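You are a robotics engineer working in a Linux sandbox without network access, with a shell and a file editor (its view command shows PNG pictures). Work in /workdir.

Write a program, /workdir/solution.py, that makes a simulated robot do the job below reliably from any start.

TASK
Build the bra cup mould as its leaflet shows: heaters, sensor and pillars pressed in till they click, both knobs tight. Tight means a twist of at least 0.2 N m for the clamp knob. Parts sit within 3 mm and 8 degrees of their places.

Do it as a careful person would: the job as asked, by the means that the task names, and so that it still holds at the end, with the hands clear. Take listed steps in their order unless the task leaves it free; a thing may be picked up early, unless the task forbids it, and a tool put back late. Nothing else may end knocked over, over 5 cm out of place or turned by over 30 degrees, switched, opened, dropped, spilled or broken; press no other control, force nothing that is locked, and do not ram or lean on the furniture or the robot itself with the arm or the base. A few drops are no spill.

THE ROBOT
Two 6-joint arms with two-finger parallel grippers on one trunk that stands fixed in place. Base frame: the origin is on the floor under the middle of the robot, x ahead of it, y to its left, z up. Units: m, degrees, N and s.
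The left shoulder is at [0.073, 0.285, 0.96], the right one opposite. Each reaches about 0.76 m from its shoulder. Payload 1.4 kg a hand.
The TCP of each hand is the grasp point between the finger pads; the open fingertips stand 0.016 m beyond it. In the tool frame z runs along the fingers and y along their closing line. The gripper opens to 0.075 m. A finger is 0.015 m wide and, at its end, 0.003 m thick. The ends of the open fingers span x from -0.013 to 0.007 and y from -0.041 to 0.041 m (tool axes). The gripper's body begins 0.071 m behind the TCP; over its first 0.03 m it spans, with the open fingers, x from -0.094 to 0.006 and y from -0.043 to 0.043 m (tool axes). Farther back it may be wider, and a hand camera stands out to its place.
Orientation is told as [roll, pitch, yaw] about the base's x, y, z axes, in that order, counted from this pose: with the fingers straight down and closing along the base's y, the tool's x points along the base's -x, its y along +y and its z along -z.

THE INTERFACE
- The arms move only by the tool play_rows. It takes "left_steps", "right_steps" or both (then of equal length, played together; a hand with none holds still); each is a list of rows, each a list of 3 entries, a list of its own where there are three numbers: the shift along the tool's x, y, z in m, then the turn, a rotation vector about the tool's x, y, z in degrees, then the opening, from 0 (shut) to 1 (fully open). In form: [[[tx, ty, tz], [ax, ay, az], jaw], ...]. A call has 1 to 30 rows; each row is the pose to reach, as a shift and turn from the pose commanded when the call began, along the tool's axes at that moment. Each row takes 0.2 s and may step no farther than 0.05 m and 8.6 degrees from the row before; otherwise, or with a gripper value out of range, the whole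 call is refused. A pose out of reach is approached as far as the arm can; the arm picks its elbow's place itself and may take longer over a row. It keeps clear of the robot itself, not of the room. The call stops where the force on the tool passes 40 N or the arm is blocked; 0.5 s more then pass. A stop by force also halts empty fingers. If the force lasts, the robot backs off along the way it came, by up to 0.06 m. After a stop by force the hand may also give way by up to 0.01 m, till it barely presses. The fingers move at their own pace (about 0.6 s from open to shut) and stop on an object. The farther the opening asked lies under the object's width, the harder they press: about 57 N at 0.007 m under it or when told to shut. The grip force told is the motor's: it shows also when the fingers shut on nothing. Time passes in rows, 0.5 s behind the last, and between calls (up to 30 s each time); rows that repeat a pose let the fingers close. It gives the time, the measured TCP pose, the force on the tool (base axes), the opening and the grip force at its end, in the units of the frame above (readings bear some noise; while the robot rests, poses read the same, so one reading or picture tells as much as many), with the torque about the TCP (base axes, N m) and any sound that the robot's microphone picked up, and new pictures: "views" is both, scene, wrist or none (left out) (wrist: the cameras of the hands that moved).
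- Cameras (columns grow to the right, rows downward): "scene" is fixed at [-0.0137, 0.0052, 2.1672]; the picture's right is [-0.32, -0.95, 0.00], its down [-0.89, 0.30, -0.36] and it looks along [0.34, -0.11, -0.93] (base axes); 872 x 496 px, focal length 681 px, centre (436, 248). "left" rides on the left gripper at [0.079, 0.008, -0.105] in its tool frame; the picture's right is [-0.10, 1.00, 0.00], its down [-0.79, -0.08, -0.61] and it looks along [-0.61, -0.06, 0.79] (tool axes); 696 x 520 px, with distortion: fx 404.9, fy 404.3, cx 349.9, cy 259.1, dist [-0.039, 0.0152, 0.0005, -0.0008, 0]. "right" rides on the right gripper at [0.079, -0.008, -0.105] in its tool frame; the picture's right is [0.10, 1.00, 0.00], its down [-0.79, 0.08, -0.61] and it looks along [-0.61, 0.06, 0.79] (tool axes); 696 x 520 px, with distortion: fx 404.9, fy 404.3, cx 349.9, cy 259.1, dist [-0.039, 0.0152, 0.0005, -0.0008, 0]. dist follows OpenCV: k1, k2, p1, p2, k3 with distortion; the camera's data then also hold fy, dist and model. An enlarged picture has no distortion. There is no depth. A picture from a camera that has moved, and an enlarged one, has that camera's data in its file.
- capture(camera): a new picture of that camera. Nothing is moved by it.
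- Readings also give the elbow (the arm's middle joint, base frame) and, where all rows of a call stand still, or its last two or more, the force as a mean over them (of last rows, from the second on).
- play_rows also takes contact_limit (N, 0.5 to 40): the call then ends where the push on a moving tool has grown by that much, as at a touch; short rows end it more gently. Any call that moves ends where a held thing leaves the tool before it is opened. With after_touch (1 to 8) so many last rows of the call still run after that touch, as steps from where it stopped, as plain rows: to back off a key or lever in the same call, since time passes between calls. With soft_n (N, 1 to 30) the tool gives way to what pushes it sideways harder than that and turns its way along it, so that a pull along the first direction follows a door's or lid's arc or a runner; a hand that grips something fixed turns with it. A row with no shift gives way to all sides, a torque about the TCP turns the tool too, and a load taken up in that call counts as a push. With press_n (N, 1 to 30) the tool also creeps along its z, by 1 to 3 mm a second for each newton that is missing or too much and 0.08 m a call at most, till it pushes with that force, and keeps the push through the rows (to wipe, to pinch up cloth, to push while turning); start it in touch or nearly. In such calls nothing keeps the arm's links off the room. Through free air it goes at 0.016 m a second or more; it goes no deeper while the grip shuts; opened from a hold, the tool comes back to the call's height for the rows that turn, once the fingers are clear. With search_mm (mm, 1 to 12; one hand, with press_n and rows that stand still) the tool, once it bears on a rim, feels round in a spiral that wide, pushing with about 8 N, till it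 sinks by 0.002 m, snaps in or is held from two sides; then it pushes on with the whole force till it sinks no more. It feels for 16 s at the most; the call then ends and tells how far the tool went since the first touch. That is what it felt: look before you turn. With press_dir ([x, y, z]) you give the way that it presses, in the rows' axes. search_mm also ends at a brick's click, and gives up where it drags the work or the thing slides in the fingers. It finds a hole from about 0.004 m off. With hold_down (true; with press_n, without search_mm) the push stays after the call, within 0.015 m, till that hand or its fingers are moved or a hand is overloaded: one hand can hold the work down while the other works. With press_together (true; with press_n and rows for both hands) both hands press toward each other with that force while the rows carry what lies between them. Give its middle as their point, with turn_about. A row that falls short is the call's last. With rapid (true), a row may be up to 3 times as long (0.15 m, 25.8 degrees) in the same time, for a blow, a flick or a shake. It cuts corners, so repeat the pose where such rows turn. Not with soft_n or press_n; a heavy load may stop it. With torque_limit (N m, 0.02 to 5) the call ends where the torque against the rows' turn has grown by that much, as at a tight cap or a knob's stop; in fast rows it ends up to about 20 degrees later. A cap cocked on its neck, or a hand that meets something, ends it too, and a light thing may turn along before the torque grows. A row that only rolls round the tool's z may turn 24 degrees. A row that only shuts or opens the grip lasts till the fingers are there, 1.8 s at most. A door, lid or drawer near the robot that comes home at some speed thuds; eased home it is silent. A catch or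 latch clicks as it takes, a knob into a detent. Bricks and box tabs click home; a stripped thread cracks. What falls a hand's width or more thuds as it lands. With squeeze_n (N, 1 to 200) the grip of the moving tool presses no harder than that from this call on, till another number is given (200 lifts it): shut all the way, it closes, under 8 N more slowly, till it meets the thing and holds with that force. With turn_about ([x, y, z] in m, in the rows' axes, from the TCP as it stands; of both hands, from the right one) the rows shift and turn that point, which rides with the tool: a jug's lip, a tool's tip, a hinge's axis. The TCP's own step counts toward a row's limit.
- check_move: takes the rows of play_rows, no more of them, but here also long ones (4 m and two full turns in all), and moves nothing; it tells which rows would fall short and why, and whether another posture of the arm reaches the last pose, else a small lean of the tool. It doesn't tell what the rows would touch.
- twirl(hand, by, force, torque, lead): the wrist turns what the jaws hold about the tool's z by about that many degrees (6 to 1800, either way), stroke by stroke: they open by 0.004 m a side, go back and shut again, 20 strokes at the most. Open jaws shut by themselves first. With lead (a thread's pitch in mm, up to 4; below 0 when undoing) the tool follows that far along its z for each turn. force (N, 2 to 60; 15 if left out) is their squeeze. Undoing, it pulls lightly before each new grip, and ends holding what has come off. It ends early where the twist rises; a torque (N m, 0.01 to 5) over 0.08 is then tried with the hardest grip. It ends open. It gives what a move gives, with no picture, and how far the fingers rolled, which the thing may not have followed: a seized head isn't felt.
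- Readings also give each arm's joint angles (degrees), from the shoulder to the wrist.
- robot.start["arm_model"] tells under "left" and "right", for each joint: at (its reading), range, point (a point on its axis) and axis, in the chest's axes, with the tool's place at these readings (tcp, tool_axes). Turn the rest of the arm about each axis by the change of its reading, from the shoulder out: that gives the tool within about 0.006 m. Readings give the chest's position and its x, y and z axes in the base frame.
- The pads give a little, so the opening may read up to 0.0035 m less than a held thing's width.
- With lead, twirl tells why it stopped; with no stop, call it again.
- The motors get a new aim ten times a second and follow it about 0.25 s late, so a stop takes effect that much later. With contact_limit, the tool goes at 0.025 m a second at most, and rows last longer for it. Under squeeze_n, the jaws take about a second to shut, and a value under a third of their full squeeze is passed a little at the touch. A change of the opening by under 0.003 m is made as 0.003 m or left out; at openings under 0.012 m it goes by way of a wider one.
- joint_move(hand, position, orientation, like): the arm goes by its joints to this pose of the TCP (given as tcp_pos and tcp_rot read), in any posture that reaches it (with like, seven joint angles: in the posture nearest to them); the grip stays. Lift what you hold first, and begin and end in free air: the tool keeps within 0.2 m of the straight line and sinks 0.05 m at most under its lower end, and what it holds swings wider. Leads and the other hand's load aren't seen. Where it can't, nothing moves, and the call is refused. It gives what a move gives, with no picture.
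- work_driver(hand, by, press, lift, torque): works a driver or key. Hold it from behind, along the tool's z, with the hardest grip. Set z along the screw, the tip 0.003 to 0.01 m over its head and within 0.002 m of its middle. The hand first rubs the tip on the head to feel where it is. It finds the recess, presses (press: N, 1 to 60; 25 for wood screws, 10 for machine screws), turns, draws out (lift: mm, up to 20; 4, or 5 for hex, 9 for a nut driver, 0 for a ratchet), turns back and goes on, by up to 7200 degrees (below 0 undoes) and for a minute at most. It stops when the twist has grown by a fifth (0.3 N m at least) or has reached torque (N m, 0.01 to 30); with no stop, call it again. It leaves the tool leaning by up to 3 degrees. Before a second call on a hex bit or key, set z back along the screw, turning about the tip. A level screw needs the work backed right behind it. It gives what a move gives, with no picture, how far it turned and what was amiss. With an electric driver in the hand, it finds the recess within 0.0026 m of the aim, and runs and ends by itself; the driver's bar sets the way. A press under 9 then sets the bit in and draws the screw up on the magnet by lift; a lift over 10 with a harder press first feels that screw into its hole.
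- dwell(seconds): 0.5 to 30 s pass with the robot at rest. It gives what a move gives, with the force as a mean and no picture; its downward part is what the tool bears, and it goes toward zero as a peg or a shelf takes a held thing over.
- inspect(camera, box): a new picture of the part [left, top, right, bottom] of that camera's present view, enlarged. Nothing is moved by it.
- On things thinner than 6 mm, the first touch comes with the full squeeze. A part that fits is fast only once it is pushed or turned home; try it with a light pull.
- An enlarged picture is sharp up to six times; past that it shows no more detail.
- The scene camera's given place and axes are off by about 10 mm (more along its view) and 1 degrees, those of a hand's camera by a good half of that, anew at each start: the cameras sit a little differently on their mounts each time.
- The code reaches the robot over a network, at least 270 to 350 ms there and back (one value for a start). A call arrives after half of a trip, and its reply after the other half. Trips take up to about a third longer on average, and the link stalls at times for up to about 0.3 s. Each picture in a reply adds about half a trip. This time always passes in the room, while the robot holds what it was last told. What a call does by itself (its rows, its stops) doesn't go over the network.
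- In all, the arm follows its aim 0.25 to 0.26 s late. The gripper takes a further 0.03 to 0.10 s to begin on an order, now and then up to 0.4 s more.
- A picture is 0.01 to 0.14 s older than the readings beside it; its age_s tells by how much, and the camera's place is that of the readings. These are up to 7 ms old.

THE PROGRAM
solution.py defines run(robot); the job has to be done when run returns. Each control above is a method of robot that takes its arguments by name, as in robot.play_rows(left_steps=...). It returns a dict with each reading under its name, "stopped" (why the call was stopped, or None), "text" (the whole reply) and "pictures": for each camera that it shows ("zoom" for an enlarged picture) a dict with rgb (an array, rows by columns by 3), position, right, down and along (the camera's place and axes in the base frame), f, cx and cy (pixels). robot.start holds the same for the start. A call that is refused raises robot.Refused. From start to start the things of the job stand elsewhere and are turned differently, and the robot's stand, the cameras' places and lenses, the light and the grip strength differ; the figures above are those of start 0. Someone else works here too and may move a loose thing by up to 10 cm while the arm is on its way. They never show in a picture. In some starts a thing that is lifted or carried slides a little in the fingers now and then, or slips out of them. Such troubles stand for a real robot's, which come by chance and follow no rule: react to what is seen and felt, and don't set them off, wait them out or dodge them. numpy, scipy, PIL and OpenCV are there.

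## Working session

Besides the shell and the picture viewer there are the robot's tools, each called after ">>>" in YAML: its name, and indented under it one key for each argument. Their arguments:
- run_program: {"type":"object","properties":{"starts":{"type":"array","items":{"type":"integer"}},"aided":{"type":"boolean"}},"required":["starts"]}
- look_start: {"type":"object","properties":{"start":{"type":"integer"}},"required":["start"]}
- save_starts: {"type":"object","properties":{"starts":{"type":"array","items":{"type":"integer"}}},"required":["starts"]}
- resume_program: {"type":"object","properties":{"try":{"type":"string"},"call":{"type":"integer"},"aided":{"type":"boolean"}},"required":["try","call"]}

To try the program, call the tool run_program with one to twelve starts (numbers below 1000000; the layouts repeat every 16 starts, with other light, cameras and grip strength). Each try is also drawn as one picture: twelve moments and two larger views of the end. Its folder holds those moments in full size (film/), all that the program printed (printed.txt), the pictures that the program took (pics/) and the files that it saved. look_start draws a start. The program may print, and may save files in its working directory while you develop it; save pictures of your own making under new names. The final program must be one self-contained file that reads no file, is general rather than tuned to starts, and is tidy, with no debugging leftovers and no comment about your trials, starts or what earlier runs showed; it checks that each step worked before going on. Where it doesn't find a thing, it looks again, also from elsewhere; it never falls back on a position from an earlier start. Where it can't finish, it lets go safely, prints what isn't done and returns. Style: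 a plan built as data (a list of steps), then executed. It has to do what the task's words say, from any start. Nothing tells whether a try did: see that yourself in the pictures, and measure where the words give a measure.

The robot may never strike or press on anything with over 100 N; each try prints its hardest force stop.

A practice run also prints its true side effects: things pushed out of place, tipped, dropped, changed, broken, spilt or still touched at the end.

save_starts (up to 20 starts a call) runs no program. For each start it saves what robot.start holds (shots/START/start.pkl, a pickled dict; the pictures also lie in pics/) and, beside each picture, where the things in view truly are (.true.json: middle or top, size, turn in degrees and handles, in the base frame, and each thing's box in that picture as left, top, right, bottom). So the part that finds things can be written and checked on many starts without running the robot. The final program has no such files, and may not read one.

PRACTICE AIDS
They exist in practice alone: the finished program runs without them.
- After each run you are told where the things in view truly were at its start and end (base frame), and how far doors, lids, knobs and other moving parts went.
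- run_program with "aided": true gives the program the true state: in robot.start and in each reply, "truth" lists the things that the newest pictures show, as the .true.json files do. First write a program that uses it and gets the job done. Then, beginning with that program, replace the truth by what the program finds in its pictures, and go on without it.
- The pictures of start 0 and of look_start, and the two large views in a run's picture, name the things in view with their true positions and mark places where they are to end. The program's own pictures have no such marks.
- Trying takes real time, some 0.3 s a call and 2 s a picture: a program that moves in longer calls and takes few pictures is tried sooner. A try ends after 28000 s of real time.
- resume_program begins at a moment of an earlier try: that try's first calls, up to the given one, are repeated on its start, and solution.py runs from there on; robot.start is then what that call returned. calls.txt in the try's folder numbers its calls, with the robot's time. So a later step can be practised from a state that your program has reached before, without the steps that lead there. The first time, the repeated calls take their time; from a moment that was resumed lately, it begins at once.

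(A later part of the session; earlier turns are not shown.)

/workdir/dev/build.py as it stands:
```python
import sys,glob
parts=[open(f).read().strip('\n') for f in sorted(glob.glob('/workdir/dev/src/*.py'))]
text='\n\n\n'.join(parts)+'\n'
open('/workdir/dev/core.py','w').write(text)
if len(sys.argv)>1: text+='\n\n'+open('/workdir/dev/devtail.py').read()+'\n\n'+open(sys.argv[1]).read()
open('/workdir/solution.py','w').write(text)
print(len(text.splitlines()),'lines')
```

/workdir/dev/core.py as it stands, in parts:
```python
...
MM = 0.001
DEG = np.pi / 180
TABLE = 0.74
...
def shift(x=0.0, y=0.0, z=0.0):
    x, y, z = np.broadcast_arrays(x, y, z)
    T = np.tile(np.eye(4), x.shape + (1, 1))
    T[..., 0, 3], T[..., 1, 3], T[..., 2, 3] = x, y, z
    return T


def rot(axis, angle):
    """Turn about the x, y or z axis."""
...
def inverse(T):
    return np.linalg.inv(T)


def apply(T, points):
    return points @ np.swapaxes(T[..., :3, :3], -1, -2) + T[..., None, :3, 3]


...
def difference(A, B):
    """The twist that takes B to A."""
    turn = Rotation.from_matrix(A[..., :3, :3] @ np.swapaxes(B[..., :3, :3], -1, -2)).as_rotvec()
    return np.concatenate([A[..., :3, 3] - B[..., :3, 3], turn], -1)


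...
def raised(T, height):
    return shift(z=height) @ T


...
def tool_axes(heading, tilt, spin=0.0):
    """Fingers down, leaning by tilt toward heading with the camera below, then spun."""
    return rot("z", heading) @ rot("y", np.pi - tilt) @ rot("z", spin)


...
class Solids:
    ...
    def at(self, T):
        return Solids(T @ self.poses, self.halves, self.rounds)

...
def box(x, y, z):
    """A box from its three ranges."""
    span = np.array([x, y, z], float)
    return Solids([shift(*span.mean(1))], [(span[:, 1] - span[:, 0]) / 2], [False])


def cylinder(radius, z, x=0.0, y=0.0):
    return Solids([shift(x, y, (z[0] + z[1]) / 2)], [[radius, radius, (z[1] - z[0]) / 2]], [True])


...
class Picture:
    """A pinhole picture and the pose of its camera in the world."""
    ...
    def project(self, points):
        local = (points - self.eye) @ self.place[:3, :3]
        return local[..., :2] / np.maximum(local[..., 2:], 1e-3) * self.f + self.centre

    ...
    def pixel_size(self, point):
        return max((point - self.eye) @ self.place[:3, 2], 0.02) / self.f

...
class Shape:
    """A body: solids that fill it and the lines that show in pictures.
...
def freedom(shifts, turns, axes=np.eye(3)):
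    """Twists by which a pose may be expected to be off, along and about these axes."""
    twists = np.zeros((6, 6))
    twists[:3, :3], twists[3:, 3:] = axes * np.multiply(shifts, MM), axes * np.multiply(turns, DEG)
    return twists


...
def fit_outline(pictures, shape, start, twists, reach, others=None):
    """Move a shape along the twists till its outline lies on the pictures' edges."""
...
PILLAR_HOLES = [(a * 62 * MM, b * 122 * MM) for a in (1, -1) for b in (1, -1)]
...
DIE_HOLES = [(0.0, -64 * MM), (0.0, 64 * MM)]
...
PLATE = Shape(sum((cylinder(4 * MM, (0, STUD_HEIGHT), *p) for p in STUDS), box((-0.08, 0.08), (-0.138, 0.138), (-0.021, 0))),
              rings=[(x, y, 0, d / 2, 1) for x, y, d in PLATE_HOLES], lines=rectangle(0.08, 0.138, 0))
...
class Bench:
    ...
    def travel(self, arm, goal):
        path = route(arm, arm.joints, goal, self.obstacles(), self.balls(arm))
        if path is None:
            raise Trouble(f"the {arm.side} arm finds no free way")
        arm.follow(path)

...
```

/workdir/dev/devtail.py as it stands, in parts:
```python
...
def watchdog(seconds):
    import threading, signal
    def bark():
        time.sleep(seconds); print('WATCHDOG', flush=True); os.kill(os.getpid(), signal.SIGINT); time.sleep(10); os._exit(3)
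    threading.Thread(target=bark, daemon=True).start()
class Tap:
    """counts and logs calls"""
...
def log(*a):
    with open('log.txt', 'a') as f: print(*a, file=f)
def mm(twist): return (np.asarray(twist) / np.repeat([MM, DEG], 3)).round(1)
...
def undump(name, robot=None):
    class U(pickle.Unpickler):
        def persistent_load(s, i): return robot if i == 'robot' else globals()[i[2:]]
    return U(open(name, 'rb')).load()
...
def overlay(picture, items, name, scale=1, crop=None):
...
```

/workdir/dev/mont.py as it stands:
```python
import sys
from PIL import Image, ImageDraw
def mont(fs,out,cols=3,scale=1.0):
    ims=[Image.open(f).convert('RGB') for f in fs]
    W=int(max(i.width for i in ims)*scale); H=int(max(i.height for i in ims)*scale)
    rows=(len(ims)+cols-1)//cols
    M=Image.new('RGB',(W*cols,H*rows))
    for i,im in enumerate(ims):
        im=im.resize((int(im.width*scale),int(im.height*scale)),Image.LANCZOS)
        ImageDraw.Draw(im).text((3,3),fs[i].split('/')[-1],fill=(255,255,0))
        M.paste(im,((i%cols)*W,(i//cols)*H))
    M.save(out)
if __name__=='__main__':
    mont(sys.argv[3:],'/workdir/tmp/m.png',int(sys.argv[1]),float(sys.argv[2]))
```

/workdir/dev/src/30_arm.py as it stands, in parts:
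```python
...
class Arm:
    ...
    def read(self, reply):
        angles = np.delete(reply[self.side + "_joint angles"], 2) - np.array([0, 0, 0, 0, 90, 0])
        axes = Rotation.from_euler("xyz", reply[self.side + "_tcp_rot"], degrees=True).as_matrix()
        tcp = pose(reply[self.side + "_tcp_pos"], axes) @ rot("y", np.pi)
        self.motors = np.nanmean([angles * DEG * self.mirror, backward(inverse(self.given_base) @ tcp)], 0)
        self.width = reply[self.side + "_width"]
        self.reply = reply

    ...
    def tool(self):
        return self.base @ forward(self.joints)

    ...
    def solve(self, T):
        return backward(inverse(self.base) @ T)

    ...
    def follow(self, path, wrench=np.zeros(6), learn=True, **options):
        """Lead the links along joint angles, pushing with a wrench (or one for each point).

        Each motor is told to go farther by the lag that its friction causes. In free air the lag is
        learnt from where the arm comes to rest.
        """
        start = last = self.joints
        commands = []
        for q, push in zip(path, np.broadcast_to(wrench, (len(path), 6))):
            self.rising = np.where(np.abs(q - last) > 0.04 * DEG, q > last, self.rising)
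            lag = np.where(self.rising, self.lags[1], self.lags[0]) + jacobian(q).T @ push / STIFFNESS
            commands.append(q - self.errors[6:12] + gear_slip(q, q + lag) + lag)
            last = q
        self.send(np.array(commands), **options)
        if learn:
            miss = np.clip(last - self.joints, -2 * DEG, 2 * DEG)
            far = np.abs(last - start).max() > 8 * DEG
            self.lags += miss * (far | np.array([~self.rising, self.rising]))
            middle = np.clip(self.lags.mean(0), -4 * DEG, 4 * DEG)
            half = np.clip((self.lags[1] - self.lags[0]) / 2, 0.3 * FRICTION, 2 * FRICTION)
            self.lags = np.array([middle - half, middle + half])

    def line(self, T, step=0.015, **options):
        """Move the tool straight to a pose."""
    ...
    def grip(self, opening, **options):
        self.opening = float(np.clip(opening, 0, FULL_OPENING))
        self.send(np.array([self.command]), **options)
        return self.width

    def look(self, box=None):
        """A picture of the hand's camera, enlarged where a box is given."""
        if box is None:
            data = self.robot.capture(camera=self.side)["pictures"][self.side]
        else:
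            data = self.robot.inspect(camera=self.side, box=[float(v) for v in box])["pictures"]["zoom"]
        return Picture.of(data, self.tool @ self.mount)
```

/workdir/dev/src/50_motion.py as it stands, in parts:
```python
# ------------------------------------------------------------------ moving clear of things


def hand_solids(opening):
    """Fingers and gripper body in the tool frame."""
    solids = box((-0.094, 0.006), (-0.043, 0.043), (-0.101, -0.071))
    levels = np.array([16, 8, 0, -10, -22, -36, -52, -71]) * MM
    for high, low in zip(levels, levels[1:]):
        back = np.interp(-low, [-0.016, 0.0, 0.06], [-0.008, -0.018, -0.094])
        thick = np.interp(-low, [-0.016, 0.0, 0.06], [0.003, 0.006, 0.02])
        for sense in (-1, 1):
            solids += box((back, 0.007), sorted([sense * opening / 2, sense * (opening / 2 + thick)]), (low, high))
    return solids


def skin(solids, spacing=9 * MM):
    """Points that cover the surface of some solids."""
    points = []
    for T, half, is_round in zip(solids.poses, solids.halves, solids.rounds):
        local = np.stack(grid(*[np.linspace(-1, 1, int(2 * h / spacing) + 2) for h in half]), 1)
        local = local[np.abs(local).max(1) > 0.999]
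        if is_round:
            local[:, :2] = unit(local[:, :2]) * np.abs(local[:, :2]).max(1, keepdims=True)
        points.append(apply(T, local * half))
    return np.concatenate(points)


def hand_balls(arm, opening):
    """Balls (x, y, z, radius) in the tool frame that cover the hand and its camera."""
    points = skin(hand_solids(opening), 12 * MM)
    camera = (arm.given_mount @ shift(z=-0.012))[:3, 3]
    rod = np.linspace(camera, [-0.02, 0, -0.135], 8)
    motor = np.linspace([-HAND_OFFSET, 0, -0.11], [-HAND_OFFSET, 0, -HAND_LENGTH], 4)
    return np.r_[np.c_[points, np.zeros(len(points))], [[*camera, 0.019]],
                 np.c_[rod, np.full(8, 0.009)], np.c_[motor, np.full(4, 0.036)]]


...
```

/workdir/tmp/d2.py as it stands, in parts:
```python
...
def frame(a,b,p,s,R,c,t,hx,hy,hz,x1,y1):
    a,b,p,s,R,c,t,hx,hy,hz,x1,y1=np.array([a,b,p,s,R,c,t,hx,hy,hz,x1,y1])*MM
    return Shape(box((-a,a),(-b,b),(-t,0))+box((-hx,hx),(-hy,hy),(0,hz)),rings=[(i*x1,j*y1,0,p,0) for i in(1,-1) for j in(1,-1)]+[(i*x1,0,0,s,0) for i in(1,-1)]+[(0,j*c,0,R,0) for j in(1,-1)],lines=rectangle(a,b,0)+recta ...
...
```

```bash
cd /workdir; python3 - <<'EOF'
import re
p='dev/src/50_motion.py'; s=open(p).read()
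a=s.index('def hand_solids'); b=s.index('def skin')
s=s[:a]+'''def hand_solids(opening):
    """Fingers and gripper body in the tool frame."""
    solids = box((-0.094, 0.018), (-0.05, 0.05), (-0.1, -0.066))
    for high, low, back, front, thick in FINGER_SLICES * MM:
        for sense in (-1, 1):
            solids += box((back, front), sorted([sense * opening / 2, sense * (opening / 2 + thick)]), (low, high))
    return solids


'''+s[b:]
s=s.replace('''clear of things

''','''clear of things

# A finger in slices along the tool's z: from, to, back edge, front edge and thickness, in mm.
FINGER_SLICES = np.array([(16, 11, -4, 7, 3.5), (11, 4, -8, 7, 5), (4, -6, -13, 8, 8), (-6, -18, -20, 9, 11),
                          (-18, -30, -29, 10, 15), (-30, -42, -42, 12, 19), (-42, -51, -64, 13, 22),
                          (-51, -66, -93, 15, 26)])

''',1).replace("[-0.02, 0, -0.135], 8","[-0.02, 0, -0.122], 8").replace("np.full(4, 0.036)","np.full(4, 0.033)")
open(p,'w').write(s)
p='dev/src/30_arm.py'; s=open(p).read()
s=s.replace("np.abs(q - last) > 0.04 * DEG, q > last, self.rising)\n","np.abs(q - last) > 0.15 * DEG, q > last, self.rising)\n            last = np.where(np.abs(q - last) > 0.15 * DEG, q, last)\n").replace("""lag) + lag)
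            last = q
""","""lag) + lag)
""").replace("miss = np.clip(last - self.joints, -2 * DEG, 2 * DEG)","miss = 0.4 * np.clip(path[-1] - self.joints, -2 * DEG, 2 * DEG)")
s=s.replace("""            far = np.abs(last - start).max() > 8 * DEG
            self.lags += miss * (far | np.array([~self.rising, self.rising]))
""","""            self.lags += miss * np.where([~self.rising, self.rising], 1.0, 0.5)
""").replace("start = last = self.joints","last = self.joints")
open(p,'w').write(s)
EOF
cat > dev/explib.py <<'EOF'
def peg(radius, pin):
    R, r = radius * MM, pin * MM
    return Shape(cylinder(R, (0, 18.5 * MM)) + cylinder(R - 1.5 * MM, (0, 20 * MM)) + cylinder(r, (-16 * MM, 0)) + cylinder(r - MM, (-17 * MM, 0)),
                 rings=[(0, 0, 0, R, 0), (0, 0, 18.5 * MM, R, 0), (0, 0, 20 * MM, R - 1.5 * MM, 0), (0, 0, -16 * MM, r, 0), (0, 0, -17 * MM, r - MM, 0)],
                 sides=[(0, 0, 0, 18.5 * MM, R), (0, 0, -16 * MM, 0, r)])
HS = peg(8, 5); SS = peg(6.5, 3)
PS = Shape(cylinder(.006, (.002, .083)) + cylinder(.004, (0, .085)), rings=[(0, 0, .002, .006, 0), (0, 0, .083, .006, 0), (0, 0, .085, .004, 0), (0, 0, 0, .004, 0)], sides=[(0, 0, .002, .083, .006)])
def zoom_at(B, a, P, size):
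    pic = Picture(np.zeros((520, 696, 3), np.uint8), 404.9, (349.4, 258.6), a.tool @ a.mount)
    u = pic.project(np.array(P)); h = np.clip(size / pic.pixel_size(np.array(P)) / 2, 44, 259); w = h * 696 / 520
    u = np.clip(u, [w, h], [696 - w, 520 - h])
    return B.look(a, [u[0] - w, u[1] - h, u[0] + w, u[1] + h])
def push(a, T, force, rows=3, f0=None):
    w = np.r_[force, 0, 0, 0][:6] if len(force) == 3 else np.array(force); w0 = w if f0 is None else np.r_[f0, 0, 0, 0]
    a.follow(np.repeat(a.solve(T)[None], rows, 0), np.linspace(w0, w, rows + 1)[1:], learn=False)
def sound(a): return [l for l in a.reply['text'].split('\n') if 'sound' in l or 'click' in l or 'heard' in l]
def resume(robot, n, run):
    tap = Tap(robot, n); B = undump(f'/workdir/runs/{run}/cp{n}.pkl', tap); return tap, B, B.arms['right'], B.arms['left']
def rough(B):
    B.fixtures = box((0.17, 0.5), (-0.25, 0.25), (-0.02, 0.22)).at(B.plate) + PLATE.solids.at(B.plate) + box((0.2, 0.7), (-0.7, 0.6), (TABLE, 0.79)) + box((0.52, 0.55), (-0.44, -0.27), (TABLE, 0.83))
EOF
cat > dev/exp4.py <<'EOF'
def run(robot):
    watchdog(900)
    tap, B, R, L = resume(robot, 70, '011_start13'); rough(B); R.grip(0.03)
    # pillar
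    P = shift(0.5366, -0.3295, 0.7445); G = shift(z=0.070) @ tool_axes(0, 15 * DEG) @ shift(-0.001, 0, -0.003)
    T = P @ G; B.travel(R, R.solve(T @ shift(z=-0.06))); R.line(T @ shift(z=-0.045))
    pic = zoom_at(B, R, apply(P, np.array([[0, 0, .06]]))[0], 0.1); f = fit_outline([pic], PS, P, freedom([2, 2, .5], [1, 1, 1]), 2 * MM, box((0, 1), (-1, 1), (.7, .762))); log('pillar', mm(difference(f.pose, P)), f.support); overlay(pic, [(PS, f.pose)], 'a1.png')
    T = f.pose @ G
    for d in (20, 8, 0): R.line(T @ shift(z=-d * MM)); log('approach', mm(difference(R.tool, T @ shift(z=-d * MM))))
    H = inverse(R.tool) @ f.pose; R.grip(0, squeeze_n=30); log('width', R.width, H[:3, 3] * 1000)
    R.line(raised(R.tool, 0.03), step=0.005, learn=False); R.line(raised(R.tool, 0.05))
    goal = B.plate @ shift(*PILLAR_HOLES[3]); G = inverse(H)
    T = goal @ rot('z', 0.1) @ G; B.travel(R, R.solve(raised(T, 0.08))); R.line(raised(T, 0.015))
    pic = B.look(R); pf = fit_outline([pic], PLATE, B.plate, freedom([2, 2, 1], [.3, .3, .5]), 3 * MM, PS.solids.at(R.tool @ H)); log('plate', mm(difference(pf.pose, B.plate)), pf.support)
    z = zoom_at(B, R, apply(R.tool @ H, np.array([[0, 0, .04]]))[0], 0.11); hf = fit_outline([z], PS, R.tool @ H, freedom([1.5, 1.5, 1.5], [2, 2, 2], R.tool[:3, :3]), 2 * MM); log('held', mm(difference(hf.pose, R.tool @ H)), hf.support)
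    overlay(pic, [(PLATE, pf.pose), (PS, hf.pose)], 'a2.png'); overlay(z, [(PLATE, pf.pose), (PS, hf.pose)], 'a3.png')
    H = inverse(R.tool) @ hf.pose; G = inverse(H); goal = pf.pose @ shift(*PILLAR_HOLES[3]) @ rot('z', 0.1)
    rel = lambda: mm(difference(R.tool @ H, goal))
    for dx, dy in ((4, 0), (-4, 0), (0, 4), (0, -4), (2.5, 0), (-2.5, 0), (0, 2.5), (0, -2.5), (0, 0)):
        T = shift(dx * MM, dy * MM) @ goal @ G
        R.line(raised(T, 0.010), step=0.004, learn=False); R.line(raised(T, 0.006)); R.line(raised(T, 0.003)); a = rel(); R.line(raised(T, -0.001), step=0.002, learn=False); b = rel()
        push(R, T, [0, 0, -3], 3, [0, 0, 0]); log('peck', dx, dy, a[:3], b[:3], rel(), sound(R))
    f0 = 3
    for F in (6, 9, 12, 16, 20, 25, 30):
        push(R, R.tool, [0, 0, -F], 3, [0, 0, -f0]); f0 = F; log('press', F, rel(), R.reply['right_wrist_force'], sound(R))
        if sound(R): log(R.reply['text']); break
    push(R, R.tool, [0, 0, 0], 4, [0, 0, -f0]); R.grip(0.03); R.line(R.tool @ shift(z=-0.05))
    z = zoom_at(B, R, apply(goal, np.array([[0, 0, .04]]))[0], 0.11); f = fit_outline([z], PS, raised(goal, -0.015), freedom([1, 1, 4], [1, 1, 1]), 4 * MM, PLATE.solids.at(pf.pose)); log('seated', mm(difference(f.pose, goal)), f.support); overlay(z, [(PS, f.pose)], 'a4.png')
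    # drag by the right die hole
    R.line(raised(R.tool, 0.04)); R.grip(0); T = B.plate @ shift(*DIE_HOLES[1], 0.006) @ tool_axes(0.6, 0)
    B.travel(R, R.solve(raised(T, 0.08))); R.line(raised(T, 0.02)); R.line(T)
    for k in range(1, 9):
        try: R.line(shift(0, -0.02 * k) @ T, wrench=np.array([0, -min(5 * k, 10), 0, 0, 0, 0]), learn=False); log('drag', mm(difference(R.tool, T)), R.reply['right_wrist_force'])
        except Trouble as t: log(t); break
        if difference(R.tool, T)[1] < -0.012 - 0.02: break
    push(R, R.tool, [0, 0, 0], 4, [0, -10, 0]); R.line(raised(R.tool, 0.1))
EOF
cat dev/explib.py dev/exp4.py > tmp/e.py; python3 dev/build.py tmp/e.py; python3 -c "import solution"
```

```text
901 lines
```

>>> resume_program:
  try: "011_start13"
  call: 70
  aided: true

```text
start 13: the program ran to its end; ended at 316 s after 83 calls; force stops 0; side effects: none; picture: runs/014_start13/film.png
truly, at the start (base frame, m): die spring middle [0.342, -0.397, 0.763], turned -179.0 degrees; die spring middle [0.613, -0.398, 0.763], turned 108.0 degrees; die spring middle [0.263, -0.427, 0.763], turned -54.0 degrees; die spring middle [0.378, -0.316, 0.763], turned 125.0 degrees; cup die middle [0.254, 0.343, 0.771], turned 87.0 degrees; cup die middle [0.267, 0.024, 0.768], turned -114.0 degrees; clamp frame middle [0.474, 0.259, 0.766], turned -94.0 degrees; guide pillar middle [0.524, -0.282, 0.787], turned -90.0 degrees; guide pillar middle [0.524, -0.332, 0.787], turned -90.0 degrees; guide pillar middle [0.524, -0.382, 0.787], turned -90.0 degrees; guide pillar middle [0.525, -0.432, 0.787], turned -90.0 degrees; heater cartridge middle [0.343, -0.444, 0.748], turned -104.0 degrees; heater cartridge middle [0.309, -0.107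, 0.748], turned -39.0 degrees; heater cartridge middle [0.51, -0.56, 0.748], turned 134.0 degrees; heater cartridge middle [0.324, -0.243, 0.748], turned 158.0 degrees; heat sensor middle [0.676, -0.402, 0.746], turned -30.0 degrees
truly, at the end (base frame, m): die spring middle [0.342, -0.397, 0.763], turned -179.0 degrees; die spring middle [0.613, -0.398, 0.763], turned 108.0 degrees; die spring middle [0.263, -0.427, 0.763], turned -54.0 degrees; die spring middle [0.378, -0.316, 0.763], turned 125.0 degrees; cup die middle [0.254, 0.343, 0.771], turned 87.0 degrees; cup die middle [0.267, 0.024, 0.768], turned -114.0 degrees; clamp frame middle [0.474, 0.259, 0.766], turned -94.0 degrees; guide pillar middle [0.524, -0.284, 0.787], turned -90.0 degrees; guide pillar middle [0.38, -0.243, 0.789], turned -94.0 degrees; guide pillar middle [0.524, -0.384, 0.787], turned -90.0 degrees; guide pillar middle [0.524, -0.434, 0.787], turned -90.0 degrees; heater cartridge middle [0.343, -0.444, 0.748], turned -104.0 degrees; heater cartridge middle [0.51, -0.56, 0.748], turned 134.0 degrees; heater cartridge middle [0.324, -0.243, 0.748], turned 158.0 degrees; heat sensor middle [0.676, -0.402, 0.746], turned -30.0 degrees; clamp knob middle [0.248, -0.241, 0.747], turned -151.0 degrees
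```

```bash
cd /workdir; grep -v '^   #' runs/014_start13/log.txt; python3 dev/mont.py 2 0.8 runs/014_start13/a?.png
```

```text
pillar [ 0.   1.2 -0.8 -0.1  0.1  0. ] 0.8013245033112583
approach [-3.8  3.  -3.5  0.2  1.1  0.3]
approach [-1.9  0.  -2.8 -0.1  0.6  0. ]
approach [ 1.2 -1.1 -1.2 -0.2 -0.5  0. ]
width 0.011 [20.61  1.32 68.96]
plate [ 0.7  0.2 -0.6 -0.  -0.1  0.1] 0.9283276450511946
held [ 1.9 -0.9 -0.5 -0.1  0.   0. ] 0.8787878787878788
peck 4 0 [ 2.4 -0.7  2.8] [ 3.6 -0.7 -1.1] [ 4.2 -0.5 -0.8 -0.  -0.  -0. ] []
peck -4 0 [-4.8 -0.7  2.6] [-4.9 -0.6 -1. ] [-4.9 -0.1 -0.6 -0.1 -0.  -0.2] []
peck 0 4 [-1.1  5.3  2.6] [-2.6  4.5 -0.8] [-2.6  4.9 -0.8  0.1  0.5  0.2] []
peck 0 -4 [-2.3 -3.2  3.5] [-1.6 -3.6 -0.8] [-1.5 -3.8 -0.9  0.2  0.3  0. ] []
peck 2.5 0 [ 0.5 -0.6  1.2] [ 0.8 -0.3 -1.2] [ 0.2 -0.3 -5.6 -0.1  0.3 -0. ] []
peck -2.5 0 [-4.4  1.6  3.8] [-5.3 -0.6 -1.2] [-5.  -0.8 -1.  -0.1  0.5 -0.1] []
peck 0 2.5 [-1.7  0.1  0.1] [-1.1  0.7 -0.9] [-1.2  0.9 -1.  -0.2  0.3 -0. ] []
peck 0 -2.5 [-2.  -2.7  0.8] [-0.8 -2.1 -1. ] [-0.5 -1.5 -1.2  0.2 -0.1  0.1] []
peck 0 0 [-0.9 -0.3  1.5] [-0.7 -1.  -1.3] [-0.3 -1.1 -1.1  0.1  0.2  0. ] []
press 6 [ 0.  -0.3 -3.2  0.6 -0.1 -0.2] [0.0, 0.5, -1.0] []
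press 9 [-0.5  0.1 -7.   1.  -0.3 -0.3] [0.5, 0.5, 0.7] []
press 12 [ -3.8   0.1 -10.5   1.3  -0.1  -0.4] [1.4, 0.2, 5.4] []
press 16 [ -3.3  -1.3 -11.2   1.9  -0.1  -0.9] [2.0, 2.1, 11.1] []
press 20 [ -2.3   0.1 -14.1   2.8  -0.5  -1.2] [0.9, 0.3, 12.9] []
press 25 [ -1.8   2.  -15.8   3.4  -1.   -1.1] [0.9, 0.7, 18.2] []
press 30 [ -2.8   2.6 -19.7   3.8  -1.4  -1. ] [0.1, 2.4, 21.0] []
seated [  0.7  -0.6 -15.5  -0.   -0.1   0. ] 0.8783783783783784
drag [ 0.7 -9.8 -2.4  0.6 -1.4  0.4] [2.0, 9.4, 0.3]
drag [  1.1 -10.4  -2.2   4.5  -2.3   0.6] [1.8, 17.1, -1.1]
drag [  1.1 -11.4  -1.7   7.2  -3.    1.2] [2.9, 20.9, -3.0]
drag [  4.  -23.7   1.9   9.1  -2.9   1.4] [-2.0, 17.3, -1.2]
drag [  7.8 -50.3   5.3   9.2  -2.9   0.8] [-0.2, 19.2, 2.3]
```

```bash
cd /workdir && ls dev dev/src runs
```

```text
dev:
__pycache__
build.py
calib.py
core.py
devtail.py
dims.py
dry.py
exp1.py
exp2.py
exp3.py
exp4.py
exp_survey.py
explib.py
kin.py
lab.py
mont.py
pic.py
src
vis0.py

dev/src:
00_head.py
10_geometry.py
20_picture.py
30_arm.py
40_models.py
50_motion.py
70_bench.py

runs:
002_start0
003_start13
004_start13
005_start13
006_start11
007_start13
007_start29
007_start45
008_start13
008_start29
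008_start45
009_start0
009_start1
009_start2
009_start3
009_start4
009_start5
009_start6
009_start7
010_start10
010_start11
010_start12
010_start13
010_start14
010_start15
010_start8
010_start9
011_start13
012_start13
013_start13
014_start13
```

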